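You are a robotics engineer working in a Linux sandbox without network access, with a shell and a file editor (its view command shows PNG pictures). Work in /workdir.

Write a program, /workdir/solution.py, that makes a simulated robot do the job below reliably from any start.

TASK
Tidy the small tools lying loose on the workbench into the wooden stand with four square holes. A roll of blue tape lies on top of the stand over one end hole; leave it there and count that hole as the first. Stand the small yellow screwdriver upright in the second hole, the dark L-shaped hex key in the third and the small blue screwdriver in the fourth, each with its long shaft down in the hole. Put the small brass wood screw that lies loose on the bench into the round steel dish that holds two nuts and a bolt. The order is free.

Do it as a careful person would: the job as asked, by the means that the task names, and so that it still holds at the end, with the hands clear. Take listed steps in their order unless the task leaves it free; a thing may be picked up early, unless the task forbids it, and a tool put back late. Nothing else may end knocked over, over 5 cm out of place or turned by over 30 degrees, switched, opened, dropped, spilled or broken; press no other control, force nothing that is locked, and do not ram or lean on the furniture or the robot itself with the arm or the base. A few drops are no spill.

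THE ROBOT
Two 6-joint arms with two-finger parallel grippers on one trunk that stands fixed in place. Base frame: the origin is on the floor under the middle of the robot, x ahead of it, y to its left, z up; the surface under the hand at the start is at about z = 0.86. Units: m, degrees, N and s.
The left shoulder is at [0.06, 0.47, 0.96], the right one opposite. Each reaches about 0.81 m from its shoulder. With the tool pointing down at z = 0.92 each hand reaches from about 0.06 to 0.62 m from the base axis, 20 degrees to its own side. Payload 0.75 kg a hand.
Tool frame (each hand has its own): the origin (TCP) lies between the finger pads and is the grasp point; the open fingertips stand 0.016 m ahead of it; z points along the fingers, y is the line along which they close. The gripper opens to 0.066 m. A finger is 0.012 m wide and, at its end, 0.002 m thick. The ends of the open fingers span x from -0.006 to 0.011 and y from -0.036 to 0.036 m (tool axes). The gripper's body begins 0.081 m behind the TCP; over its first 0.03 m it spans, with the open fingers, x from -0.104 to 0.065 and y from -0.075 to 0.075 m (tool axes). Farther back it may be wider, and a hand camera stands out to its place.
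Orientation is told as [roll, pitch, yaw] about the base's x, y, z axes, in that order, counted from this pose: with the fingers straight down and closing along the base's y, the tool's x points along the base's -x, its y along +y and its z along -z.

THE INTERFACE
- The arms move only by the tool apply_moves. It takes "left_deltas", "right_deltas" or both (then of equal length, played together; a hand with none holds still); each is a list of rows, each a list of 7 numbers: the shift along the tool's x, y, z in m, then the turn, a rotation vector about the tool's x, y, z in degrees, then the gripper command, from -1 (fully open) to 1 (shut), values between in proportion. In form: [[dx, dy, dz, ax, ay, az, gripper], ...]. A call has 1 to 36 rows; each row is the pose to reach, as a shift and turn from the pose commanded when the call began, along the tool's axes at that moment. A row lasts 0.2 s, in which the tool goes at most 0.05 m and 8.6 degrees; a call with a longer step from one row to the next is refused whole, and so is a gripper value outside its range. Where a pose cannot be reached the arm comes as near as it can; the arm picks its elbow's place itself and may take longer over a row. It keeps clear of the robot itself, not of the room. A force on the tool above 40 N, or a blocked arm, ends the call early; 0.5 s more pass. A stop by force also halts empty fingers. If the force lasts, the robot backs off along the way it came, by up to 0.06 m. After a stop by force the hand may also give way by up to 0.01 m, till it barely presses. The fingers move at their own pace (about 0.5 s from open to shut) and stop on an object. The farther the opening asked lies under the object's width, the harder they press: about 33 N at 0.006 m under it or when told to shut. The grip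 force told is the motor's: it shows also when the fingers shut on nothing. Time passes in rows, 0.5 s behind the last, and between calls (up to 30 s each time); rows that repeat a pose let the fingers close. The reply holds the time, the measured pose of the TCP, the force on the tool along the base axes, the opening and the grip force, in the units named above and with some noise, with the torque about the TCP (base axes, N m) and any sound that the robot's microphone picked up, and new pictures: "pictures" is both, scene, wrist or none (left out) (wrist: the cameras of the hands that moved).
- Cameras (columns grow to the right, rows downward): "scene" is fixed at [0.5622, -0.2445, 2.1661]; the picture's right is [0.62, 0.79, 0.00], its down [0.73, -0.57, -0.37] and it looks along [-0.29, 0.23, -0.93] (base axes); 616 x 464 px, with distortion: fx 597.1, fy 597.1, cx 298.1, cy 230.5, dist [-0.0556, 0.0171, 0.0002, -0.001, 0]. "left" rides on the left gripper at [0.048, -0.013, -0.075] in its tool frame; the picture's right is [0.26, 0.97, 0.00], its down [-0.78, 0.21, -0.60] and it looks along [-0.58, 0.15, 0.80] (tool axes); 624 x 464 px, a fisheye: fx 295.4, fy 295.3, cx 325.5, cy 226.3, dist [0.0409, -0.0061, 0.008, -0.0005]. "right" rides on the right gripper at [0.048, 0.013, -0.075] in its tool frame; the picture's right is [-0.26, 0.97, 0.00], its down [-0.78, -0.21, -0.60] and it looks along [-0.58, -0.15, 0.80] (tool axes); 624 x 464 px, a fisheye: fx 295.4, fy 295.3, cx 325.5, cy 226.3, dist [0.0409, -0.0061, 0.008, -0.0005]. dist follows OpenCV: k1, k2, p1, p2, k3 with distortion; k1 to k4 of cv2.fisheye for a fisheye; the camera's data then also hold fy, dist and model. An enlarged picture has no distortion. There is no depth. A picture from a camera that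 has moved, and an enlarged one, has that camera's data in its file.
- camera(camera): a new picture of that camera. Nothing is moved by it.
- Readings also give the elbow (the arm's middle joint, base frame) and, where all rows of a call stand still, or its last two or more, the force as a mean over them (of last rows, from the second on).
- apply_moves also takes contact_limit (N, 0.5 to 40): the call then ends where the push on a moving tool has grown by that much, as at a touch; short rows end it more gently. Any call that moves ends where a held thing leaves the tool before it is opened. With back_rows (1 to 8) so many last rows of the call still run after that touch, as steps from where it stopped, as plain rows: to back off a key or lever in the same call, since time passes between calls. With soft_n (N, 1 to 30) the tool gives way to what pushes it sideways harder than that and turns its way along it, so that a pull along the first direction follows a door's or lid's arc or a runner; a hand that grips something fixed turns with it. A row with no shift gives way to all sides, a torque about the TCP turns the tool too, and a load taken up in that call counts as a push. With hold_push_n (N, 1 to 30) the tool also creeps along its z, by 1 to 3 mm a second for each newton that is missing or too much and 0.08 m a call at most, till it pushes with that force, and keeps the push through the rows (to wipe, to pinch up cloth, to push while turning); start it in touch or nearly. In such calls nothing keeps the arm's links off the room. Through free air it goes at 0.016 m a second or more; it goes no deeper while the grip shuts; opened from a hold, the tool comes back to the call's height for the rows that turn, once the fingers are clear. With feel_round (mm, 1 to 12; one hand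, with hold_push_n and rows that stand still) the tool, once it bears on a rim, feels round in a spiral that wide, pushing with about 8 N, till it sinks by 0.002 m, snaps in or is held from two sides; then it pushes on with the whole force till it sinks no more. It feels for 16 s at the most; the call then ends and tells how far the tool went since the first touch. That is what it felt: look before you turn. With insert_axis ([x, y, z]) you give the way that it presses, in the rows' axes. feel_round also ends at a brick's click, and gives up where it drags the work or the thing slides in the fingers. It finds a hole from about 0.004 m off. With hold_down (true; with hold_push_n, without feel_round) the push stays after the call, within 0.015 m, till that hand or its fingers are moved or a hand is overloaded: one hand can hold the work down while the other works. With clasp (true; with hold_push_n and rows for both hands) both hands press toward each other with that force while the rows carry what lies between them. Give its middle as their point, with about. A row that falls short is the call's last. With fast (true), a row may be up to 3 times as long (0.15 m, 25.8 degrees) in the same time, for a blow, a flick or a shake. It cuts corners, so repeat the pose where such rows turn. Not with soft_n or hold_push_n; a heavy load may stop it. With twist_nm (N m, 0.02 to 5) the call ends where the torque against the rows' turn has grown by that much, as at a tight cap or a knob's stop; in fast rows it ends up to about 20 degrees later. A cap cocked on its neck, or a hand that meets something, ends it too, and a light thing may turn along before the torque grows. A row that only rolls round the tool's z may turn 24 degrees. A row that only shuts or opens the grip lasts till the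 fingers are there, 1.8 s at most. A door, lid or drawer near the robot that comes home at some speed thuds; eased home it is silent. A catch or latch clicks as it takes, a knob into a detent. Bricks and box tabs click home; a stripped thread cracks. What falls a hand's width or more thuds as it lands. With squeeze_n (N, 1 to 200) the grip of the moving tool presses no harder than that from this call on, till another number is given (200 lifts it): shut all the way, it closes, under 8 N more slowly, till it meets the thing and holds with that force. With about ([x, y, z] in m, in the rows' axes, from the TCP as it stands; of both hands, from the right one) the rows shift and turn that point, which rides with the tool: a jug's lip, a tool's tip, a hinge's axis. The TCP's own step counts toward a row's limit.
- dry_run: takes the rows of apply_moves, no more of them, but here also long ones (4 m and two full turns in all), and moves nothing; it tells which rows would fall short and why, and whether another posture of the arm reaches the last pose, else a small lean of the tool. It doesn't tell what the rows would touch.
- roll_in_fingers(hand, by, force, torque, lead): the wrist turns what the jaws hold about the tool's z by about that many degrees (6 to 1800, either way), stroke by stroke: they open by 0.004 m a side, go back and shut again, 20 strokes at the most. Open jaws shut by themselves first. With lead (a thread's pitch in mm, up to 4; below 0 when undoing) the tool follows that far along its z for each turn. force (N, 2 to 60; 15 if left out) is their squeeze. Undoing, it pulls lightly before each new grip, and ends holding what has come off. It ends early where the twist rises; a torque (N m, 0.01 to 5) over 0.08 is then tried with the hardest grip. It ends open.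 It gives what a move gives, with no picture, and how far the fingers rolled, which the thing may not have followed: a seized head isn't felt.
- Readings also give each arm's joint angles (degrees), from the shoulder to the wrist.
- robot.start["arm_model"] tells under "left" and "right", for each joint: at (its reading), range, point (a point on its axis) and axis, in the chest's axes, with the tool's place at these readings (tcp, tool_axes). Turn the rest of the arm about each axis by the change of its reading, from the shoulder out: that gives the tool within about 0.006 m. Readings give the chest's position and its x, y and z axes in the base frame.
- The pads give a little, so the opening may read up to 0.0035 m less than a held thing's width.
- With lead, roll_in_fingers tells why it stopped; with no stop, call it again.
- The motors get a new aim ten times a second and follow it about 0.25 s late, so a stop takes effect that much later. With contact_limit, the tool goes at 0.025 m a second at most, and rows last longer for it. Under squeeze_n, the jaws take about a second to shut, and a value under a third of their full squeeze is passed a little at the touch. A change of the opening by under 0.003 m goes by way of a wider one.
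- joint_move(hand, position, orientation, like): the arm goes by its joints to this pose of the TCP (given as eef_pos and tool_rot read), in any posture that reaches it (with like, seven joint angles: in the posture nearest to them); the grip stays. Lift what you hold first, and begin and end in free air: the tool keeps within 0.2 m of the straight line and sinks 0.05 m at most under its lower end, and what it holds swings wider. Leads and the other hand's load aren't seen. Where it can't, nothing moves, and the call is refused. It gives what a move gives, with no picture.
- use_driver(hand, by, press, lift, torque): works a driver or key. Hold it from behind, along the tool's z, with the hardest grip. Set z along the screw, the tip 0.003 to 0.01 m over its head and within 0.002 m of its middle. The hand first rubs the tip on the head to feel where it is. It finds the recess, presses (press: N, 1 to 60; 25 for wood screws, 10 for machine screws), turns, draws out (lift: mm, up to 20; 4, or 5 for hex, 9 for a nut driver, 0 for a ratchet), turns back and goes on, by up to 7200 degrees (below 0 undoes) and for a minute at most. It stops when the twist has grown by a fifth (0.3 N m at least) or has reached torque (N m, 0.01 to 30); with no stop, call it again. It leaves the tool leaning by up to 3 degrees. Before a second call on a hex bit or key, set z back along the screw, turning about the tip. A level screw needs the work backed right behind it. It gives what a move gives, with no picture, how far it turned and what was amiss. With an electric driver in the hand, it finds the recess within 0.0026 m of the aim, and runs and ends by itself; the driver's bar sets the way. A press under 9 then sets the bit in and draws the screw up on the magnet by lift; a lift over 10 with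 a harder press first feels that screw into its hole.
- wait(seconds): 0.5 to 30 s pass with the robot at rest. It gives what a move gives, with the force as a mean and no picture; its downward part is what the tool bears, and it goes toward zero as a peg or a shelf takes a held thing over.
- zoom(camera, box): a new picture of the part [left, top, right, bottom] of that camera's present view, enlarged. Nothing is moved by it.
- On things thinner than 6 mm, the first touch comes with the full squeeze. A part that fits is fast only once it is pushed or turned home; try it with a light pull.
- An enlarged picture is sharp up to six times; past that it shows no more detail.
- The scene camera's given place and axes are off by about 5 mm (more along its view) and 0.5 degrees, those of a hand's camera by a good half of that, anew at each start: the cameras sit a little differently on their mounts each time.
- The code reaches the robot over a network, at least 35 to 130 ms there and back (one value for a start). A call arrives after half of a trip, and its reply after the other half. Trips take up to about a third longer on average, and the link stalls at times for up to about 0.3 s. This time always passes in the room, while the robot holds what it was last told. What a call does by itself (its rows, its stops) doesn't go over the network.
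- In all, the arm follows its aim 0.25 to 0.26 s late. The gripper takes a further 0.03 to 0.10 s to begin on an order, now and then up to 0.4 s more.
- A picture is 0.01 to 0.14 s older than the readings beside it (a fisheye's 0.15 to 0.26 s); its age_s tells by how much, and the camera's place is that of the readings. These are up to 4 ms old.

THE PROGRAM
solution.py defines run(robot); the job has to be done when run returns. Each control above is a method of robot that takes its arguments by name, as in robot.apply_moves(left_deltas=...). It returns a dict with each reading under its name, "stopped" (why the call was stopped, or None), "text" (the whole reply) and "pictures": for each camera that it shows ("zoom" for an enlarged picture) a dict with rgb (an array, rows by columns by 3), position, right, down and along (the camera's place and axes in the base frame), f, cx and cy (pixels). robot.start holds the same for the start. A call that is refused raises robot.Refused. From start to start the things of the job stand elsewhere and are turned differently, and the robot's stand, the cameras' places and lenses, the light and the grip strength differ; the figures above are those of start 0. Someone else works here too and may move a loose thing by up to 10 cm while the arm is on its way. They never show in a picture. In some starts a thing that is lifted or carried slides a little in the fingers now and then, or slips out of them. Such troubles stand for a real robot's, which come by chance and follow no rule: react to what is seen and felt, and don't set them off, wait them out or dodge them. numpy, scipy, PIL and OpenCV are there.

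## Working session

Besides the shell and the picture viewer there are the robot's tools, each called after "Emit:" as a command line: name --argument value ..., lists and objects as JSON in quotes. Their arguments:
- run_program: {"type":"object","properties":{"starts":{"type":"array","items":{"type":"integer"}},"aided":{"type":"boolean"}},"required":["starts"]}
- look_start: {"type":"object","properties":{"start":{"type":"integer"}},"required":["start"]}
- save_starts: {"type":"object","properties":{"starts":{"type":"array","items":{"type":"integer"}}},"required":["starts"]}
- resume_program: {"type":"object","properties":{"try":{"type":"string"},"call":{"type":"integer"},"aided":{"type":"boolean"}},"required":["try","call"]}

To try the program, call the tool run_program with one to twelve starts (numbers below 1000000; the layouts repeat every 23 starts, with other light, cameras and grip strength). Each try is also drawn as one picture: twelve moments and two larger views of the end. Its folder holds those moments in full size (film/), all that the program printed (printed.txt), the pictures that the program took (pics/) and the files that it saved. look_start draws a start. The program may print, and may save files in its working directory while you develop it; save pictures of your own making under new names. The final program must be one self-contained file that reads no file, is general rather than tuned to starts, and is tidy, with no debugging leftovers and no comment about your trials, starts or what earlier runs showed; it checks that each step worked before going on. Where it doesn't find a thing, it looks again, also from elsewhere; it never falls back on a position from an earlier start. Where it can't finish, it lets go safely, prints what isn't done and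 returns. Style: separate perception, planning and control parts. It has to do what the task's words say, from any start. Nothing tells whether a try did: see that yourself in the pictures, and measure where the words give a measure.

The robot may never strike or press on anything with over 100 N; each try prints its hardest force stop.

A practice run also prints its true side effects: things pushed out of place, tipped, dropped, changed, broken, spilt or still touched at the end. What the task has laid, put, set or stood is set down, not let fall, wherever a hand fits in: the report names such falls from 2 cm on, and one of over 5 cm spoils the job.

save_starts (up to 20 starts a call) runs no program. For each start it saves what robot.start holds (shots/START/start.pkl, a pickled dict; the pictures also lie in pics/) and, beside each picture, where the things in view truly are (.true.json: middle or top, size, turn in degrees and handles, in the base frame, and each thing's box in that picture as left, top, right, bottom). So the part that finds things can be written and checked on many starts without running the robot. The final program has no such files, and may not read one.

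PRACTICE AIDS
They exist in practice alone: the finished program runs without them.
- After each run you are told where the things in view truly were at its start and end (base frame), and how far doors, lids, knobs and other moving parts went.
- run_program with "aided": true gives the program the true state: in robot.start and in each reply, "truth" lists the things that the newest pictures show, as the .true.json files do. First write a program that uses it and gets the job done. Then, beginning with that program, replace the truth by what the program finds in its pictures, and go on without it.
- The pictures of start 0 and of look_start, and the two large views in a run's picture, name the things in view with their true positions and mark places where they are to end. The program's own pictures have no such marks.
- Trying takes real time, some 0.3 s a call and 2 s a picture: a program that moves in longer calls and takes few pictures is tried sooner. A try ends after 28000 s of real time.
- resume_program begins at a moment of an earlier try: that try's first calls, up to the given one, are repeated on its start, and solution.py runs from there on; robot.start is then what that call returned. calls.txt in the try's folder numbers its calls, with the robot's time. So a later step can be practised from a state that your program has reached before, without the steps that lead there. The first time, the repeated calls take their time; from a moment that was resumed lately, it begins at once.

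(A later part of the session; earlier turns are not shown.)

```bash
cd /workdir && cat src/c_detection.py
```

```text
# ======================================================================================
# Perception: the things on the bench
# ======================================================================================


def bench_white(view):
    """The colour that the white bench top has in a view."""
    colours = view.rgb[::3, ::3].reshape(-1, 3).astype(np.float32)
    top = colours.max(1)
    pale = (colours.min(1) > 0.75 * top) & (top > 0.5 * np.percentile(top, 99))
    if pale.sum() < 100:
        return np.full(3, 220, np.float32)
    unclipped = pale & (top < 248)
    cast = np.median(colours[unclipped] / top[unclipped, None], axis=0) if unclipped.sum() > 100 else np.ones(3)
    return np.float32(cast * max(np.percentile(top[pale], 80), 120))


class Sheet:
    """Views laid flat on a plane, in colours relative to the bench's white.

    Columns run along the frame's x and rows along its y.
    """

    def __init__(self, views, frame, low, high, step):
        self.frame, self.low, self.step = frame, np.asarray(low, float), step
        columns, rows = np.maximum(np.round((high - self.low) / step).astype(int) + 1, 1)
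        points = self.points(np.dstack(np.meshgrid(np.arange(columns), np.arange(rows))))
        total, weights = np.zeros((rows, columns, 3), np.float32), np.zeros((rows, columns), np.float32)
        for view in views:
            pixels = view.project(points).astype(np.float32)
            inset = np.minimum(pixels, np.float32(view.rgb.shape[1::-1]) - pixels).min(-1)
            weight = np.float32(view.shows(pixels) * np.clip(inset, 1, 40) ** 2)
            total += cv2.remap(view.rgb, pixels, None, cv2.INTER_CUBIC) * weight[..., None] / bench_white(view)
            weights += weight
        self.seen = weights > 0
        self.rgb = total / np.maximum(weights, 1)[..., None]

    @classmethod
    def level(cls, views, middle, half, step):
        """A level sheet round a point."""
        half = np.broadcast_to(half, 2)
        return cls(views, pose(np.eye(3), middle), -half, half, step)

    def points(self, cells):
        flat = self.low + self.step * np.asarray(cells, float)
        return flat @ self.frame[:3, :2].T + self.frame[:3, 3]

    def cells(self, points):
        return (place(inverse(self.frame), points)[..., :2] - self.low) / self.step


def ramp(values, low, high):
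    return np.clip((values - low) / (high - low), 0, 1).astype(np.float32)


def disc(diameter, step):
    size = int(round(diameter / step)) | 1
    return cv2.getStructuringElement(cv2.MORPH_ELLIPSE, (size, size))


def thin_darkness(channel, step):
    """How much darker than their surroundings narrow things are, with their gleams filled in."""
    around = cv2.morphologyEx(channel, cv2.MORPH_CLOSE, disc(0.011, step))
    return 1 - cv2.morphologyEx(channel, cv2.MORPH_OPEN, disc(0.003, step)) / np.maximum(around, 0.05), around


def evidence(sheet, look):
    """How well each cell of a sheet fits a look, from 0 to 1."""
    red, green, blue = np.where(sheet.seen, np.moveaxis(sheet.rgb, -1, 0), np.float32(0))
    if look in ("cyan", "navy"):
        greenish = ramp((green - red) / np.maximum(blue - red, 0.02), 0.36, 0.48)
        return ramp((blue - red) / (blue + 0.06), 0.25, 0.45) * (greenish if look == "cyan" else 1 - greenish)
    if look == "yellow":
        return ramp((green - blue) / (green + 0.03), 0.48, 0.62) * ramp(green / (red + 0.01), 0.58, 0.66)
    if look == "steel":
        contrast, around = thin_darkness(red, sheet.step)
        return ramp(contrast, 0.1, 0.4) * ramp(around, 0.1, 0.18) * ramp((red - blue) / (red + 0.1), 0.3, 0.15)
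    if look == "brass":
        return ramp(thin_darkness(blue, sheet.step)[0], 0.3, 0.6) * evidence(sheet, "golden")
    if look == "golden":
        return ramp((green - blue) / (green + 0.04), 0.1, 0.28) * ramp(green / (red + 0.01), 0.55, 0.65)
    wood = cv2.morphologyEx(red, cv2.MORPH_CLOSE, np.ones_like(disc(0.036, sheet.step)))
    return ramp(1 - red / np.maximum(wood, 0.05), 0.25, 0.6) * ramp(wood, 0.1, 0.2)


@dataclass(frozen=True)
class Kind:
    """A slim thing. Its frame has the origin at its butt and x toward its tip; lying, z is up."""

    name: str
    length: float
    radius: float
    handle: float
    shaft_width: float
    grip_places: tuple  # where it may be held to be put away
    balance: tuple  # at which shares of its length it may be held to be carried level
    outline: tuple  # for each look: its weight and its boxes as (from x, to x, from y, to y) in mm


HEX_KEY = Kind("hex key", 0.093, 0.0028, 0.0, 0.0055, (0.018,), (0.45, 0.25, 0.7),
               (("steel", 1.0, ((0, 93, -2.8, 2.8), (0, 5.5, 0, 12.5))),))
YELLOW = Kind("yellow screwdriver", 0.144, 0.0098, 0.078, 0.0046, (0.026, 0.018), (0.25, 0.45, 0.12),
              (("yellow", 0.7, ((0, 43, -9, 9), (43, 57, -6.5, 6.5), (57, 77, -9, 9))),
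               ("steel", 0.3, ((80, 144, -2.5, 2.5),))))
BLUE = Kind("blue screwdriver", 0.155, 0.0087, 0.085, 0.005, (0.034, 0.02), (0.3, 0.15),
            (("cyan", 0.7, ((0, 60, -8.5, 8.5), (60, 77, -6, 6), (77, 84, -7.5, 7.5))),
             ("steel", 0.3, ((87, 154, -2.5, 2.5),))))
SCREW = Kind("brass screw", 0.04, 0.003, 0.0, 0.004, (0.016, 0.022), (0.4, 0.55),
             (("brass", 1.0, ((0, 3, -3.6, 3.6), (3, 30, -2, 2), (30, 39, -1.3, 1.3))),))
HOLE_NUMBERS = {HEX_KEY: 3, YELLOW: 2, BLUE: 4}
KINDS = (HEX_KEY, YELLOW, BLUE, SCREW)

HOLE_PITCH, HOLE_HALF, HOLE_DEPTH = 0.067, 0.014, 0.078
STAND_TOP, STAND_HALF_WIDTH, STAND_END = BENCH_Z + 0.09, 0.04, 0.045
TAPE_RADIUS, TAPE_TOP = 0.031, STAND_TOP + 0.019
DISH_RADIUS, DISH_FLOOR_RADIUS, DISH_RIM, DISH_FLOOR = 0.074, 0.06, BENCH_Z + 0.042, BENCH_Z + 0.014
OPEN_HOLES = (("hollow", 1.0, tuple((67 * n - 14, 67 * n + 14, -14, 14) for n in (1, 2, 3))),)


def level_frame(origin, angle):
    return pose(turn(angle * UP), origin)


def bearing(frame):
    return np.arctan2(frame[1, 0], frame[0, 0])


def stencils(outline, length, step):
    """For each look of an outline: the look, its weight, the mask of its inside and that of the band round it."""
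    reach = np.arange(-round((length / 2 + 0.02) / step), round((length / 2 + 0.02) / step) + 1)
    x, y = np.meshgrid(1000 * (length / 2 + step * reach), 1000 * step * reach[np.abs(step * reach) < 0.022])
    out = []
    for look, weight, boxes in outline:
        outside = np.min([np.max([x0 - x, x - x1, y0 - y, y - y1], axis=0) for x0, x1, y0, y1 in boxes], axis=0)
        out.append((look, weight, ramp(outside, 500 * step, -500 * step), ramp(outside, 0, 2) * (outside < 5)))
    return out


def match_outline(sheet, looks, outline, length, middle, angles, slack):
    """The best match of an outline whose middle is within slack of a point: its score, middle and angle."""
    masks = stencils(outline, length, sheet.step)
    margin = np.round(np.broadcast_to(slack, 2) / sheet.step).astype(int)
    size = np.array(masks[0][2].shape[::-1]) + 2 * margin
    best = -np.inf, middle, 0.0
    for angle in angles:
        spin = turn(angle * UP)[:2, :2]
        warp = np.column_stack([spin, sheet.cells(middle) - spin @ (size - 1) / 2])

        def patch(values):
            return cv2.warpAffine(values, warp, tuple(size), flags=cv2.INTER_LINEAR | cv2.WARP_INVERSE_MAP)

        def mean_under(values, mask):
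            return (cv2.matchTemplate(values, mask, cv2.TM_CCORR)
                    / np.maximum(cv2.matchTemplate(seen, mask, cv2.TM_CCORR), 0.6 * mask.sum()))

        seen, patches = patch(np.float32(sheet.seen)), {look: patch(looks[look]) for look, *_ in masks}
        for flip in (1, -1):
            scores = sum(weight * (mean_under(patches[look], inside[::flip]) - mean_under(patches[look], band[::flip]))
                         for look, weight, inside, band in masks)
            _, score, _, cell = cv2.minMaxLoc(scores)
            if score > best[0]:
                best = score, sheet.points(sheet.cells(middle) + spin @ (cell - margin)), angle
    return best


def fit_outline(sheet, looks, outline, length, middle, angles, slack):
    """The score and the frame of the best match on a level sheet."""
    score, middle, angle = match_outline(sheet, looks, outline, length, middle, angles, slack)
    return score, level_frame(middle - heading(angle) * length / 2, angle)


def streaks(values, bare, sheet, length, width, count):
    """Middles and directions of the strongest streaks of about that size with bare bench beside them."""
    step = 0.0015
    small = cv2.resize(np.dstack([values, bare]), None, fx=sheet.step / step, fy=sheet.step / step,
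                       interpolation=cv2.INTER_AREA)
    size, span = np.array(small.shape[1::-1]), int(np.hypot(*small.shape[:2]))
    long, wide = int(length / step) | 1, int(width / step) | 1
    angles, responses = np.radians(np.arange(0, 180, 4)), []

    def either_side(picture, away, axis):
        return [np.roll(picture, side * away, axis) for side in (-1, 1)]

    for angle in angles:
        spin = turn(angle * UP)[:2, :2]
        warp = np.column_stack([spin, size / 2 - spin @ [span / 2, span / 2]])
        values, bare = cv2.split(cv2.warpAffine(small, warp, (span, span), flags=cv2.INTER_LINEAR | cv2.WARP_INVERSE_MAP))
        beside = sum(either_side(cv2.blur(values, (long, 3)), wide // 2 + 3, 0)) / 2
        beyond = sum(either_side(cv2.blur(values, (9, wide)), long // 2 + 8, 1)) / 2
        sides = either_side(cv2.blur(bare, (long, 5)), wide // 2 + 6, 0)
        response = (cv2.blur(values, (long, wide)) - beside - 0.6 * beyond) * openness(sides)
        responses.append(cv2.warpAffine(response, warp, tuple(size)))
    strongest, direction, found = np.max(responses, axis=0), np.argmax(responses, axis=0), []
    for _ in range(count):
        _, strength, _, cell = cv2.minMaxLoc(strongest)
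        if strength < 0.15:
            break
        found.append((sheet.points((np.array(cell) + 0.5) * step / sheet.step), angles[direction[cell[::-1]]]))
        cv2.circle(strongest, cell, int(0.8 * long), 0, -1)
    return found


def openness(sides):
    """A weight for a thing from the shares of bare bench along its two sides."""
    return 0.3 + 0.35 * sum(ramp(share, 0.1, 0.7) for share in sides)


def looks_of(sheet, outline):
    return {look: evidence(sheet, look) * sheet.seen for look, _, _ in outline}


def middle_of(kind, frame):
    return place(frame, [kind.length / 2, 0, 0])


def refit(views, kind, frame, slack=(0.012, 0.012), swing=12):
    """The score and frame of a lying thing within slack along and across, and swing degrees, of a frame."""
    sheet = Sheet.level(views, middle_of(kind, frame), kind.length / 2 + max(slack) + 0.03, 0.0005)
    looks, score = looks_of(sheet, kind.outline), 0.0
    for angles, reach in ((np.arange(-swing, swing + 1, 3), slack), (np.arange(-2, 2.1, 0.5), 0.0015)):
        score, frame = fit_outline(sheet, looks, kind.outline, kind.length, middle_of(kind, frame),
                                   bearing(frame) + np.radians(angles), reach)
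    return score, frame


def is_bare(colours, darkest):
    """Where colours are those of the bench top, lit or in a shade that is not darker than given."""
    return (colours.min(-1) > 0.8 * colours.max(-1) - 0.01) & (colours.max(-1) > darkest)


def apartness(sheet, values, bare, kind, frame):
    """A weight for a match, which is less where it has no bare bench beside it or runs on beyond its ends."""
    along = np.linspace(-0.005, kind.length + 0.005, 30)
    sides = [[(x, side * (kind.radius + away), 0) for x in along for away in (0.005, 0.008, 0.011)] for side in (-1, 1)]
    ends = [(x, 0, 0) for away in np.linspace(0.005, 0.018, 8) for x in (-away, kind.length + away)]
    return (openness(sample(bare, sheet.cells(place(frame, sides))).mean(1))
            * (1 - 0.6 * sample(values, sheet.cells(place(frame, ends))).mean()))


def find_lying(views, kinds, edge):
    """The frames of those of the things that are seen lying on the bench."""
    sheet, found = whole_bench(views, BENCH_Z + 0.004, 0.0008), {}
    rows, columns = sheet.seen.shape
    x, y, _ = np.moveaxis(sheet.points(np.dstack(np.meshgrid(np.arange(columns), np.arange(rows)))), -1, 0)
    inland = x - np.polyval(edge, y)
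    bare = np.float32(np.where(inland < 0.02, inland > -0.01, is_bare(sheet.rgb, 0.18)))
    free = ramp(cv2.blur(bare, (75, 75)), 0.1, 0.25) * (inland > -0.02)
    for kind in sorted(kinds, key=lambda kind: -kind.length):
        looks = {look: values * free for look, values in looks_of(sheet, kind.outline).items()}
        main, span, fits = looks[kind.outline[0][0]], kind.handle or kind.length, []
        for middle, angle in streaks(main, bare, sheet, span, 2 * kind.radius, 6):
            for way in (angle, angle + np.pi):
                score, frame = fit_outline(sheet, looks, kind.outline, kind.length,
                                           middle + heading(way) * (kind.length - span) / 2,
                                           way + np.radians(np.arange(-6, 7, 1.5)), (0.02, 0.006))
                fits.append((score * apartness(sheet, main, bare, kind, frame), frame))
        score, frame = max(fits, key=lambda fit: fit[0], default=(0, None))
        dbg("search", kind.name, np.sort(np.array([f[0] for f in fits]).reshape(-1, 2).max(1))[::-1].round(2))
        if score > 0.4:
            _, found[kind] = refit(views, kind, shifted(frame, (BENCH_Z + kind.radius - frame[2, 3]) * UP))
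            dbg("found", _, middle_of(kind, found[kind]), np.degrees(bearing(found[kind])))
            for reach, width in ((kind.length, 0.009), (kind.handle, 2 * kind.radius + 0.008)):
                ends = np.round(sheet.cells(place(frame, [[0, 0, 0], [reach, 0, 0]]))).astype(int)
                cv2.line(free, tuple(ends[0]), tuple(ends[1]), 0, int(width / sheet.step))
    return found


def edge_strengths(sheet):
    """The slopes of the log brightness along a sheet's columns and rows."""
    logs = cv2.GaussianBlur(np.log(sheet.rgb.mean(-1) + 0.1), (0, 0), 0.0006 / sheet.step)
    inner = cv2.erode(np.uint8(sheet.seen), disc(0.005, sheet.step))
    return [inner * np.gradient(logs, axis=axis) * 0.001 / sheet.step for axis in (1, 0)]


def sample(values, cells):
    return ndimage.map_coordinates(values, np.moveaxis(cells[..., ::-1], -1, 0), order=1)


def hole_middle(stand, number):
    return place(stand, [HOLE_PITCH * (number - 1), 0, 0])


def refit_stand(views, stand, slack=0.004):
    """Moves the stand's frame (origin in the first hole's mouth, x along the row) onto the holes' rims."""
    middle = np.array([2 * HOLE_PITCH, 0])
    sheet = Sheet(views, stand, middle - (0.1, 0.055), middle + (0.1, 0.055), 0.0004)
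    slope_x, slope_y = [slope / np.hypot(slope, 0.3) for slope in edge_strengths(sheet)]
    run = np.linspace(-0.011, 0.011, 12)
    shifts = np.array(list(itertools.product(np.arange(-slack, slack + 1e-6, 0.0004), repeat=2)))
    best_score, best = -1.0, stand
    for angle in np.radians(np.arange(-1.5, 1.6, 0.25)):
        spin, scores = turn(angle * UP)[:2, :2], 0.0
        for offset, side in itertools.product((-HOLE_PITCH, 0, HOLE_PITCH), (-1, 1)):
            edge = np.full_like(run, side * HOLE_HALF)
            for slope, rim in ((slope_x, (offset + edge, run)), (slope_y, (offset + run, edge))):
                spots = middle + np.column_stack(rim) @ spin.T + shifts[:, None]
                scores = scores + side * sample(slope, (spots - sheet.low) / sheet.step).mean(1) / 12
        if scores.max() > best_score:
            origin = middle + shifts[np.argmax(scores)] - spin @ middle
            best_score, best = scores.max(), stand @ level_frame([*origin, 0], angle)
    return best_score, best


def whole_bench(views, height, step):
    return Sheet.level(views, [0.45, 0.03, height], (0.3, 0.65), step)


def find_stand(views):
    """The stand's frame, from the roll of tape and the three open holes in a row with it, or None."""
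    sheet = whole_bench(views, TAPE_TOP, 0.002)
    ring = np.float32(disc(2 * TAPE_RADIUS, sheet.step))
    cv2.circle(ring, (len(ring) // 2,) * 2, int(0.02 / sheet.step), 0, -1)
    rings, fits = cv2.filter2D(evidence(sheet, "navy"), -1, ring / ring.sum()), []
    for _ in range(3):
        _, strength, _, cell = cv2.minMaxLoc(rings)
        if strength < 0.3:
            break
        cv2.circle(rings, cell, len(ring), 0, -1)
        tape = sheet.points(cell) + (STAND_TOP - TAPE_TOP) * UP
        top = Sheet.level(views, tape, 0.25, 0.001)
        looks = looks_of(top, OPEN_HOLES)
        fits += [fit_outline(top, looks, OPEN_HOLES, 4 * HOLE_PITCH, tape + 2 * HOLE_PITCH * heading(angle),
                             [angle], 0.012) for angle in np.radians(np.arange(0, 360, 2))]
    score, stand = max(fits, key=lambda fit: fit[0], default=(0, None))
    dbg("stand", score)
    return refit_stand(views, stand)[1] if score > 0.4 else None


def find_dish(views, near=None):
    """The middle of the dish's rim, or None."""
    step = 0.001
    sheet = whole_bench(views, DISH_RIM, step) if near is None else Sheet.level(views, near, 0.2, step)
    slope_x, slope_y = edge_strengths(sheet)
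    power = slope_x ** 2 + slope_y ** 2 + 0.03 ** 2
    reach = np.arange(-80, 81) * step
    x, y = np.meshgrid(reach, reach)
    radius, angle = np.hypot(x, y), np.arctan2(y, x)
    rim, bowl = np.float32(np.abs(radius - DISH_RADIUS) < 0.002), np.float32(radius < DISH_RADIUS - 0.004)

    def total(values, kernel):
        return cv2.filter2D(np.float32(values), -1, np.float32(kernel), borderType=cv2.BORDER_CONSTANT)

    roundness = (total((slope_x ** 2 - slope_y ** 2) / power, rim * np.cos(2 * angle))
                 + total(2 * slope_x * slope_y / power, rim * np.sin(2 * angle)))
    roundness /= np.maximum(total(sheet.seen, rim), 0.45 * rim.sum())
    top = sheet.rgb.max(-1)
    steel = sheet.seen & (top < 0.85) & (sheet.rgb.min(-1) > 0.65 * top - 0.03)
    greyness = total(steel, bowl) / np.maximum(total(sheet.seen, bowl), 1)
    _, score, _, cell = cv2.minMaxLoc(roundness * ramp(greyness, 0.2, 0.6))
    dbg("dish", score, sheet.points(cell))
    return sheet.points(cell) if score > 0.4 else None


def dish_contents(views, dish):
    """Points on the nuts and the bolt, which are rough against the dish's smooth floor."""
    sheet = Sheet.level(views, [*dish[:2], DISH_FLOOR + 0.006], DISH_RADIUS, 0.0005)
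    logs = cv2.GaussianBlur(np.log(sheet.rgb.mean(-1) + 0.1), (0, 0), 0.8)
    roughness = cv2.GaussianBlur(np.abs(logs - ndimage.median_filter(logs, 15)), (0, 0), 3)
    points = sheet.points(4 * np.argwhere(roughness[::4, ::4] > 0.035)[:, ::-1])
    return points[np.linalg.norm(points[:, :2] - dish[:2], axis=1) < DISH_FLOOR_RADIUS - 0.006]


def find_bench_edge(views):
    """The x of the red strip along the bench's front, as a polynomial in y, or None."""
    sheet = whole_bench(views, BENCH_Z, 0.001)
    red, green, blue = np.moveaxis(sheet.rgb, -1, 0)
    strip = cv2.erode(np.uint8((red > 1.35 * green) & (green < 1.35 * blue) & (red > 0.2)), disc(0.005, sheet.step))
    rows = np.flatnonzero(strip.any(1))[::10]
    if len(rows) < 10:
        return None
    x, y, _ = sheet.points(np.column_stack([strip[rows].argmax(1), rows])).T
    half = len(rows) // 2
    slope = np.median((x[-half:] - x[:half]) / (y[-half:] - y[:half]))
    return np.array([slope, np.median(x - slope * y)])


class Clutter:
    """The rest of what is on the bench, as the space through which no camera saw the bare bench."""

    STEP = 0.005
    CORNER = np.array([0.14, -0.85, BENCH_Z + 0.004])

    def __init__(self, views, edge, is_known):
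        """is_known tells which spots on the bench belong to things that are modelled elsewhere."""
        ground = self.CORNER + self.STEP * np.moveaxis(np.mgrid[:140, :350, :1], 0, -1)[:, :, 0]
        bare = [is_bare(view.rgb / bench_white(view), 0.33) for view in views]
        taken = (ground[..., 0] > np.polyval(edge, ground[..., 1]) + 0.03) & ~is_known(ground)
        filled = np.zeros((*taken.shape, 46), bool)
        for level in range(26):
            spots, votes = ground[taken] + level * self.STEP * UP, np.zeros(taken.sum(), int)
            for view, mask in zip(views, bare):
                pixels = view.project(spots)
                shown = view.shows(pixels)
                columns, rows = np.round(pixels[shown]).astype(int).T
                votes[shown] += mask[rows, columns]
            taken[taken] = votes < 2
            taken = ndimage.binary_closing(ndimage.binary_opening(taken, np.ones((3, 3))), np.ones((3, 3)))
            filled[..., level] = taken
        self.distances = (np.float32(ndimage.distance_transform_edt(~filled)) - 0.5) * self.STEP
        self.distances[filled] = -0.01

    def distance(self, points):
        cells = np.moveaxis((points - self.CORNER) / self.STEP, -1, 0)
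        return ndimage.map_coordinates(self.distances, cells, order=1, mode="nearest")


def find_shaft(sheet, run, width, angles, shifts):
    """The best pair of straight edges that far apart along a run on a sheet: its score, angle and shift."""
    slopes, scores = edge_strengths(sheet), []
    flanks = np.arange(-2, 3) * sheet.step + np.array([[-0.5], [0.5]]) * width
    for angle in angles:
        spots = (run[:, None] * heading(angle)[:2]
                 + (shifts[:, None, None] + flanks)[..., None, None] * heading(angle + np.pi / 2)[:2])
        x, y = [sample(slope, (spots - sheet.low) / sheet.step) for slope in slopes]
        across, along = y * np.cos(angle) - x * np.sin(angle), x * np.cos(angle) + y * np.sin(angle)
        edges = ((np.abs(across) - np.abs(along)) / (np.hypot(x, y) + 0.05)).mean(-1).max(-1)
        scores.append((edges.min(-1) + edges.mean(-1)) / 2)
    angle, shift = np.unravel_index(np.argmax(scores), np.shape(scores))
    dbg("shaft", np.max(scores), np.degrees(angles[angle]), shifts[shift])
    return np.max(scores), angles[angle], shifts[shift]


def refit_held(view, kind, frame, grip):
    """The frame of a thing that is gripped so far from its butt, from a side view, or None if it does not show.

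    The pads keep it in the plane of its x and z, in which it can have turned and slid.
    """
    side = frame @ pose(turn([np.pi / 2, 0, 0]), [grip, 0, 0])
    sheet = Sheet([view], side, (-0.07, -0.11), (0.18, 0.11), 0.0004)
    angle, shift, slide, swing, play = 0.0, 0.0, 0.0, 45, 15
    if kind.handle:
        outline, middle = kind.outline[:1], place(frame, [kind.handle / 2, 0, 0])
        looks = looks_of(sheet, outline)
        for angles, slack in ((np.arange(-45, 46, 3), 0.025), (np.arange(-2.5, 2.6, 0.5), 0.004)):
            score, middle, angle = match_outline(sheet, looks, outline, kind.handle, middle,
                                                 angle + np.radians(angles), slack)
            if score < 0.3:
                return None
        along, shift, _ = turn(-angle * UP) @ place(inverse(side), middle)
        slide, swing, play = along - (kind.handle / 2 - grip), 3, 6
        dbg("handle", score, np.degrees(angle), slide, shift)
    run = np.arange(max(kind.handle - grip + 0.004, 0.014), kind.length - grip - 0.008, 0.001) + slide
    score, *shaft = find_shaft(sheet, run, kind.shaft_width * slant(view, side),
                               angle + np.radians(np.arange(-swing, swing + 0.1, 0.25)),
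                               shift + np.arange(-play, play + 1) * sheet.step)
    if score > 0.45:
        angle, shift = shaft
    elif not kind.handle:
        return None
    return side @ level_frame(turn(angle * UP) @ [slide, shift, 0], angle) @ inverse(side) @ frame


def slant(view, plane):
    """By how much a rod along a plane's x looks wider when its picture is laid on that plane."""
    _, y, z = place(inverse(plane), view.frame[:3, 3])
    return np.hypot(y, z) / abs(z)


def is_in_hole(views, stand, kind):
    """Whether a tool's upper end shows over its hole."""
    height = (kind.length - HOLE_DEPTH) / 2
    sheet = Sheet.level(views, hole_middle(stand, HOLE_NUMBERS[kind]) + height * UP, 0.025, 0.0005)
    if kind.handle:
        marks = evidence(sheet, kind.outline[0][0]) > 0.5
    else:
        red, _, blue = np.moveaxis(cv2.GaussianBlur(sheet.rgb, (0, 0), 1), -1, 0)
        marks = cv2.erode(np.uint8((blue > 0.72 * red) & (blue > 0.07)), np.ones((3, 3)))
    dbg("in hole", kind.name, marks.sum() / 4)
    return marks.sum() * sheet.step ** 2 > 2 * kind.radius ** 2


def is_in_dish(views, dish):
    """Whether the brass screw shows in the dish."""
    sheet = Sheet.level(views, [*dish[:2], DISH_FLOOR + SCREW.radius], DISH_RADIUS, 0.0005)
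    brass = evidence(sheet, "golden") * cv2.resize(disc(2 * DISH_RADIUS, sheet.step), sheet.seen.shape)
    found = streaks(brass, np.ones_like(brass), sheet, SCREW.length, SCREW.shaft_width, 1)
    dbg("in dish", found)
    return bool(found)


@dataclass
class Scene:
    """What is known of the bench."""

    stand: np.ndarray
    dish: np.ndarray
    edge: np.ndarray
    clutter: Clutter = None
    lying: dict = field(default_factory=dict)
    stowed: set = field(default_factory=set)
```

```bash
cd /workdir && cat src/e_planning.py
```

```text
# ======================================================================================
# Planning
# ======================================================================================

HOVER, LIFT, ENTRY = 0.045, 0.06, 0.025
SWEEP = 0.06
CLUTTER_EXCESS = 0.004  # by which the space that the cameras cannot see through is wider than the things in it
PAD = np.array([0.004, 0.0, 0.011])


@dataclass
class Grasp:
    """A way to hold a thing: held is its frame in the tool's frame, grip the distance of the pads from its butt."""

    hand: str
    kind: Kind
    held: np.ndarray
    grip: float
    opening: float
    cost: float = 0.0

    def tool(self, frame):
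        """The tool's pose when the thing has this frame."""
        return frame @ inverse(self.held)

    def load(self):
        """The held thing as spheres in the tool's frame."""
        centres, radii = spheres_of(self.kind)
        return place(self.held, centres), radii


def spheres_of(kind):
    along = np.linspace(kind.radius / 2, kind.length - 0.002, int(kind.length / 0.006))
    radii = np.where(along < max(kind.handle, 0.004), kind.radius, kind.shaft_width / 2)
    return np.outer(along, [1, 0, 0]), radii


def make_grasp(hand, kind, grip, tilt, way, lean, opening):
    """Fingers that tilt toward the tip and lean to a side, with their ends just at the bench."""
    rotation = turn([np.radians(lean), 0, 0]) @ attitude(0, tilt, 0) @ np.diag([way, way, 1])
    half = kind.radius + 0.003
    ends = np.array([(x, y, 0.016) for x in (-0.002, 0.01) for y in (-half, half)]) @ rotation.T
    height = -kind.radius - ends[:, 2].min()
    position = [grip - (rotation @ PAD)[0], -height * np.tan(np.radians(lean)), height]
    return Grasp(hand, kind, inverse(pose(rotation, position)), grip, opening)


def upright(kind, tip, azimuth):
    """The frame of a thing that hangs tip down from a hand that points along the azimuth."""
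    return pose(np.column_stack([-UP, np.cross(heading(azimuth), UP), -heading(azimuth)]), tip + kind.length * UP)


def deepest(grasp, mouth, azimuth):
    """How far the tip goes into a hole before it is at the bottom or the fingers are at the stand."""
    tool = grasp.tool(upright(grasp.kind, mouth, azimuth))
    points = place(tool, FINGER) - mouth
    away = np.hypot(points[:, 0], points[:, 1])
    return min(HOLE_DEPTH - 0.001, (points[:, 2] - 0.004 - 0.12 * away)[away < STAND_HALF_WIDTH + 0.01].min())


def release_opening(kind):
    return 0.04 if kind.handle else 0.026


def withdrawal(tool):
    """The poses by which an open hand leaves a standing tool."""
    return [shifted(tool, 0.008 * UP - 0.01 * tool[:3, 2]), shifted(tool, 0.02 * UP - 0.055 * tool[:3, 2])]


def block_distance(*excesses):
    """The distance from a box or a cylinder, given by how far points lie beyond each of its bounds."""
    excesses = np.array(excesses)
    return np.linalg.norm(np.maximum(excesses, 0), axis=0) + np.minimum(excesses.max(0), 0)


def post_distance(points, middle, radius, top):
    return block_distance(np.linalg.norm(points[:, :2] - middle[:2], axis=1) - radius, points[:, 2] - top)


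def fixture_distance(scene, points, into_dish=False):
    """The distance of points from the stand with all that is on it, and from the dish."""
    x, y, z = place(inverse(scene.stand), points).T
    distances = [block_distance(np.abs(x - 1.5 * HOLE_PITCH) - 1.5 * HOLE_PITCH - STAND_END,
                                np.abs(y) - STAND_HALF_WIDTH, z),
                 post_distance(points, scene.stand[:3, 3], TAPE_RADIUS, TAPE_TOP)]
    distances += [post_distance(points, hole_middle(scene.stand, number), 0.028,
                                STAND_TOP - HOLE_DEPTH + kind.length + 0.002)
                  for kind, number in HOLE_NUMBERS.items() if kind in scene.stowed]
    if scene.dish is not None and into_dish:
        radius = np.linalg.norm(points[:, :2] - scene.dish[:2], axis=1)
        distances.append(block_distance(radius - DISH_RADIUS, DISH_FLOOR_RADIUS - radius, points[:, 2] - DISH_RIM))
    elif scene.dish is not None:
        distances.append(post_distance(points, scene.dish, DISH_RADIUS + 0.002, DISH_RIM))
    return np.min(distances, axis=0)


@lru_cache(maxsize=None)
def hand_spheres(opening):
    ends = np.vstack(fingers(opening))
    return np.vstack([ends, PALM]), np.concatenate([np.full(len(ends), 0.001), np.full(len(PALM), 0.005)])


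class Planner:
    """Finds grasps, postures and routes that the arms can reach and that keep clear of the scene."""

    def __init__(self, calibration, scene=None):
        self.chains, self.scene = calibration.chains, scene
        self.mounts = {hand: calibration.mount(hand) for hand in SIDE}

    def reach(self, hand, tool):
        """Joint angles for a pose, away from the limits and from a stretched elbow or wrist, or None."""
        joints = self.chains[hand].solve(tool)
        if joints is None or joints[2] < np.radians(22) or joints[4] < np.radians(18):
            return None
        low, high = self.chains[hand].limits.T
        return joints if np.all((joints > low + 0.06) & (joints < high - 0.06)) else None

    def body(self, hand, joints, opening, load=None):
        """An arm with its hand and what that holds, as centres and radii of spheres."""
        tool, points, _ = self.chains[hand].forward(joints)
        parts = [hand_spheres(round(opening, 3))] + ([load] if load else [])
        parts = [(place(tool, centres), radii) for centres, radii in parts]
        for start, end, count in ((points[1], points[2], 8), (points[2], points[4], 9),
                                  (points[4], place(tool, [0, 0, -0.14]), 2)):
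            parts.append((np.linspace(start, end, count + 1)[1:], np.full(count, 0.05)))
        return np.vstack([part[0] for part in parts]), np.concatenate([part[1] for part in parts])

    def distance(self, points, ignore=None, into_dish=False):
        """The distance of points from all that stands or lies on the bench."""
        if self.scene is None:
            return points[:, 2] - TAPE_TOP
        distances = [fixture_distance(self.scene, points, into_dish), self.scene.clutter.distance(points) + CLUTTER_EXCESS]
        for kind, frame in self.scene.lying.items():
            if kind is not ignore:
                x, y, z = place(inverse(frame), points).T
                distances.append(block_distance(np.abs(x - kind.length / 2) - kind.length / 2,
                                                np.hypot(y, z) - kind.radius))
        return np.min(distances, axis=0)

    def clearance(self, hand, joints, opening, load=None, other=None, touching=False, **options):
        """The least gap between an arm and the scene, the arms' feet and the other arm's spheres."""
        centres, radii = self.body(hand, joints, opening, load)
        gaps = [self.distance(centres, **options) - radii]
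        over_bench = centres[:, 2] - radii - BENCH_Z
        gaps.append(over_bench[2 * len(FINGER):2 * len(FINGER) + len(PALM)] if touching else over_bench)
        gaps += [post_distance(centres[radii < 0.05], chain.points[1], 0.075, 1.02) for chain in self.chains.values()]
        if other is not None:
            mine, theirs = radii > 0.001, other[1] > 0.001
            mine[::7] = theirs[::7] = True
            gaps.append(cdist(centres[mine], other[0][theirs]) - radii[mine, None] - other[1][theirs] - 0.02)
        return min(each.min() for each in gaps)

    def along(self, hand, poses, opening, **options):
        """The least clearance on straight lines through poses; very low if the arm cannot follow them."""
        route = [self.reach(hand, tool) for tool in poses]
        if any(joints is None for joints in route) or np.abs(np.diff(route, axis=0)).max(initial=0) > 1.2:
            return -1.0
        route += [(one + other) / 2 for one, other in zip(route, route[1:])]
        return min(self.clearance(hand, joints, opening, **options) for joints in route)

    def route(self, hand, start, goal, opening, **options):
        """Joint angles to pass on the way to a goal, the goal last, or None. The shoulder lifts the arm over things."""
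        def gap_at(joints):
            return self.clearance(hand, joints, opening, **options)

        def is_free(one, other, needed):
            count = int(np.abs(other - one).max() / 0.06) + 2
            return all(gap_at(joints) > needed for joints in np.linspace(one, other, count))

        def raised(joints):
            needed, lowest = min(gap_at(joints) - 0.003, 0.01), self.chains[hand].limits[1, 0] + 0.06
            lifts = [joints - np.radians([0, lift, fold, 0, 0, 0])
                     for lift, fold in ((0, 0), (5, 0), (10, 0), (17, 0), (25, 0), (0, 12), (0, 25), (12, 25))]
            return [via for via in lifts if via[1] > lowest and via[2] > 0.25 and is_free(joints, via, needed)]

        ways = sorted(itertools.product(raised(start), raised(goal)),
                      key=lambda way: np.abs(way[0] - start).sum() + np.abs(way[1] - goal).sum())
        for needed, (first, last) in itertools.product((0.022, 0.008), ways):
            if min(gap_at(first), gap_at(last)) > needed and is_free(first, last, needed):
                return [first, last, goal]
        return None

    def grasps(self, kind, frame, tilts, grips):
        """The ways to take a lying thing, the best first. Only a thick handle may be taken with leaning fingers."""
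        found = []
        leans, openings = ((0, -12, 12), (0.04, 0.03)) if kind.handle else ((0,), (0.024, 0.014))
        for hand, grip, tilt, way, lean in itertools.product(SIDE, grips, tilts, (1, -1), leans):
            for opening in openings:
                grasp = make_grasp(hand, kind, grip, tilt, way, lean, opening)
                tool = grasp.tool(frame)
                room = self.along(hand, [tool, shifted(tool, LIFT * UP)], opening, touching=True, ignore=kind)
                if room > 0.003:
                    grasp.cost = (abs(tilt - tilts[0]) / 10 + grips.index(grip) + abs(lean) / 4 + 0.4 * (way < 0)
                                  + openings.index(opening) + 400 * max(0.012 - room, 0) + self.strain(hand, tool))
                    found.append(grasp)
                if not -0.01 < room < 0.01:
                    break
        return sorted(found, key=lambda grasp: grasp.cost)

    def strain(self, hand, tool):
        """A cost for postures near a stretched elbow, a straight wrist or the end of a turn."""
        joints = np.degrees(self.reach(hand, tool))
        return max(50 - joints[2], 0) / 20 + max(40 - joints[4], 0) / 15 + max(abs(joints[5]) - 150, 0) / 15

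    def insertion(self, grasp):
        """The cost and the azimuth of the best way to stand a held tool in its hole, or None."""
        mouth, found = hole_middle(self.scene.stand, HOLE_NUMBERS[grasp.kind]), []
        square = wrap(2 * bearing(self.scene.stand) + np.pi) / 2
        for skew in np.radians([0, -12, 12, -24, 24, -36, 36]):
            azimuth = square + skew
            high, low = [grasp.tool(upright(grasp.kind, mouth + height * UP, azimuth))
                         for height in (ENTRY + 0.01, -deepest(grasp, mouth, azimuth))]
            poses = [high, low, *withdrawal(low)]
            if self.along(grasp.hand, poses, release_opening(grasp.kind), ignore=grasp.kind) > 0.002:
                found.append((3 * abs(skew) + max(self.strain(grasp.hand, tool) for tool in poses), azimuth))
        return min(found, default=None)

    def stowing_grasp(self, kind, frame):
        """The best grasp with which a lying thing can go straight to its place, or None."""
        tilts = (0, 10, -10, 20, -20) if kind is SCREW else (30, 24, 18, 36) if kind.handle else (33, 29, 25, 21)
        best = None
        for grasp in self.grasps(kind, frame, tilts, kind.grip_places):
            if best is not None and grasp.cost >= best.cost:
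                break
            ending = self.dish_spot(grasp, frame) if kind is SCREW else self.insertion(grasp)
            if ending is not None:
                grasp.cost += ending[0]
                best = grasp if best is None or grasp.cost < best.cost else best
        return best

    def dish_spot(self, grasp, frame, contents=()):
        """The cost and the frame of the best place for the held screw on the dish's floor, or None."""
        spots = []
        for x, y, angle in itertools.product(*[np.arange(-0.036, 0.037, 0.009)] * 2, np.radians(range(0, 360, 20))):
            middle = np.array([self.scene.dish[0] + x, self.scene.dish[1] + y, DISH_FLOOR + SCREW.radius + 0.002])
            spot = level_frame(middle - heading(angle) * SCREW.length / 2, angle)
            covered = place(spot, [[0, 0, 0], [SCREW.length, 0, 0], [0.028, 0, 0], [grasp.grip, 0, 0],
                                   [grasp.grip, 0.012, 0], [grasp.grip, -0.012, 0]])[:, :2]
            room = DISH_FLOOR_RADIUS - np.linalg.norm(covered - self.scene.dish[:2], axis=1).max()
            if len(contents):
                room = min(room, cdist(covered, contents[:, :2]).min())
            spots.append((300 * max(0.018 - room, 0) + 0.2 * abs(wrap(angle - bearing(frame))), spot))
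        for cost, spot in sorted(spots, key=lambda entry: entry[0])[:300]:
            tool = grasp.tool(spot)
            if self.along(grasp.hand, [tool, shifted(tool, LIFT * UP)], 0.016, ignore=SCREW, into_dish=True) > 0.005:
                return cost + self.strain(grasp.hand, tool), spot
        return None

    def room_for(self, kind, frame):
        """How far each part of a thing that lay there would be from other things and from the bench's edge."""
        centres, radii = spheres_of(kind)
        points = place(frame, centres)
        return np.minimum(self.distance(points, ignore=kind) - radii,
                          points[:, 0] - np.polyval(self.scene.edge, points[:, 1]))

    def restaging(self, kind, frame):
        """A grasp and a free place on the bench from where the thing can then go to its place, or None."""
        grasps = self.grasps(kind, frame, (0, 12, -12, 24, -24), [share * kind.length for share in kind.balance])[:8]
        spots = []
        for y, inland, angle in itertools.product(np.arange(-0.39, 0.4, 0.03), (0.06, 0.08, 0.1, 0.13, 0.16),
                                                  np.radians(range(0, 360, 30))):
            middle = np.array([np.polyval(self.scene.edge, y) + inland, y, BENCH_Z + kind.radius])
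            spot = level_frame(middle - heading(angle) * kind.length / 2, angle)
            room = self.room_for(kind, spot).min()
            if room > 0.02:
                spots.append((np.linalg.norm(middle - middle_of(kind, frame)) + 5 * max(0.07 - room, 0)
                              + 0.03 * abs(wrap(angle - bearing(frame))), spot))
        for _, spot in sorted(spots, key=lambda entry: entry[0])[:150]:
            able = (grasp for grasp in grasps
                    if self.along(grasp.hand, [grasp.tool(spot), shifted(grasp.tool(spot), LIFT * UP)], grasp.opening,
                                  touching=True, ignore=kind) > 0.008)
            grasp = next(able, None)
            onward = grasp and self.stowing_grasp(kind, spot)
            if onward and onward.cost < 2:
                return grasp, spot
        return None

    def sweep(self, kind, frame):
        """A hand, a pose of its shut fingers and a shift that push a hemmed-in thing into the open, or None."""
        def ease(way, distance):
            return np.minimum(self.room_for(kind, shifted(frame, distance * way)), 0.08)

        middle, found = kind.balance[0] * kind.length, []
        pushes = [([x, -side * kind.radius, 0], [0, side, 0]) for side in (-1, 1)
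                  for x in (middle, 0.15 * kind.length, 0.85 * kind.length)]
        for spot, way in pushes + [([0, 0, 0], [1, 0, 0]), ([kind.length, 0, 0], [-1, 0, 0])]:
            off_middle, way = abs((spot[0] - middle) * way[1]), frame[:3, :3] @ way
            gain = max((ease(way, steps * SWEEP) - ease(way, 0)).mean() / steps for steps in (1, 2, 3))
            if gain < 0.003 or ease(way, SWEEP).min() < min(ease(way, 0).min() - 0.005, 0.02):
                continue
            for hand, yaw, incline, lean, behind in itertools.product(SIDE, (0, 90, 180, 270), (0, -20, 20, 35),
                                                                      (0, -30, 30), (0.008, 0.013, 0.018)):
                rotation = (attitude(np.degrees(np.arctan2(way[1], way[0])), -incline, lean)
                            @ turn(np.radians(yaw) * UP))
                ends = np.array([(x, y, 0.016) for x in (-0.002, 0.01) for y in (-0.003, 0.003)]) @ rotation.T
                lowest = ends[ends[:, 2] < ends[:, 2].min() + 0.001].mean(0)
                tool = pose(rotation, place(frame, spot) - behind * way - kind.radius * UP - lowest)
                if self.along(hand, [tool], 0.0, touching=True) < 0.0005:
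                    continue
                end = shifted(tool, SWEEP * way)
                poses = [shifted(tool, -HOVER * rotation[:, 2]), tool, end, shifted(end, HOVER * UP)]
                room = self.along(hand, poses, 0.0, touching=True, ignore=kind)
                if room > 0.002:
                    found.append((5 * max(0.01 - room, 0) + 0.3 * off_middle - gain - 0.5 * behind
                                  + 0.0003 * (abs(incline) + abs(lean)), hand, tool, SWEEP * way))
        return min(found, key=lambda entry: entry[0])[1:] if found else None

    def lookouts(self, hand, holder, holder_tools, target):
        """Poses, the best first, from which a free hand's camera sees from the side what the other holds at a target."""
        mount, found = self.mounts[hand], []
        bodies = [self.body(holder, self.chains[holder].solve(tool), 0.04) for tool in holder_tools]
        other = np.vstack([body[0] for body in bodies]), np.concatenate([body[1] for body in bodies])
        for azimuth, (away, rise), pitch in itertools.product(range(30, 121, 15), ((0.26, 0.1), (0.32, 0.12), (0.38, 0.14)),
                                                              (45, 30)):
            yaw = -SIDE[hand] * azimuth
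            eye = target - away * heading(np.radians(yaw)) + rise * UP
            rotation = attitude(yaw, pitch, 0)
            tool = pose(rotation, eye - rotation @ mount[:3, 3])
            joints = self.reach(hand, tool)
            facing = abs(heading(np.radians(yaw)) @ holder_tools[0][:3, 1])
            if joints is not None and facing > 0.6 and self.clearance(hand, joints, FULL_OPENING, other=other) > 0.015:
                found.append((5 * (1 - facing) + 5 * away + (45 - pitch) / 30 + self.strain(hand, tool), tool))
        return [tool for _, tool in sorted(found, key=lambda entry: entry[0])]
```

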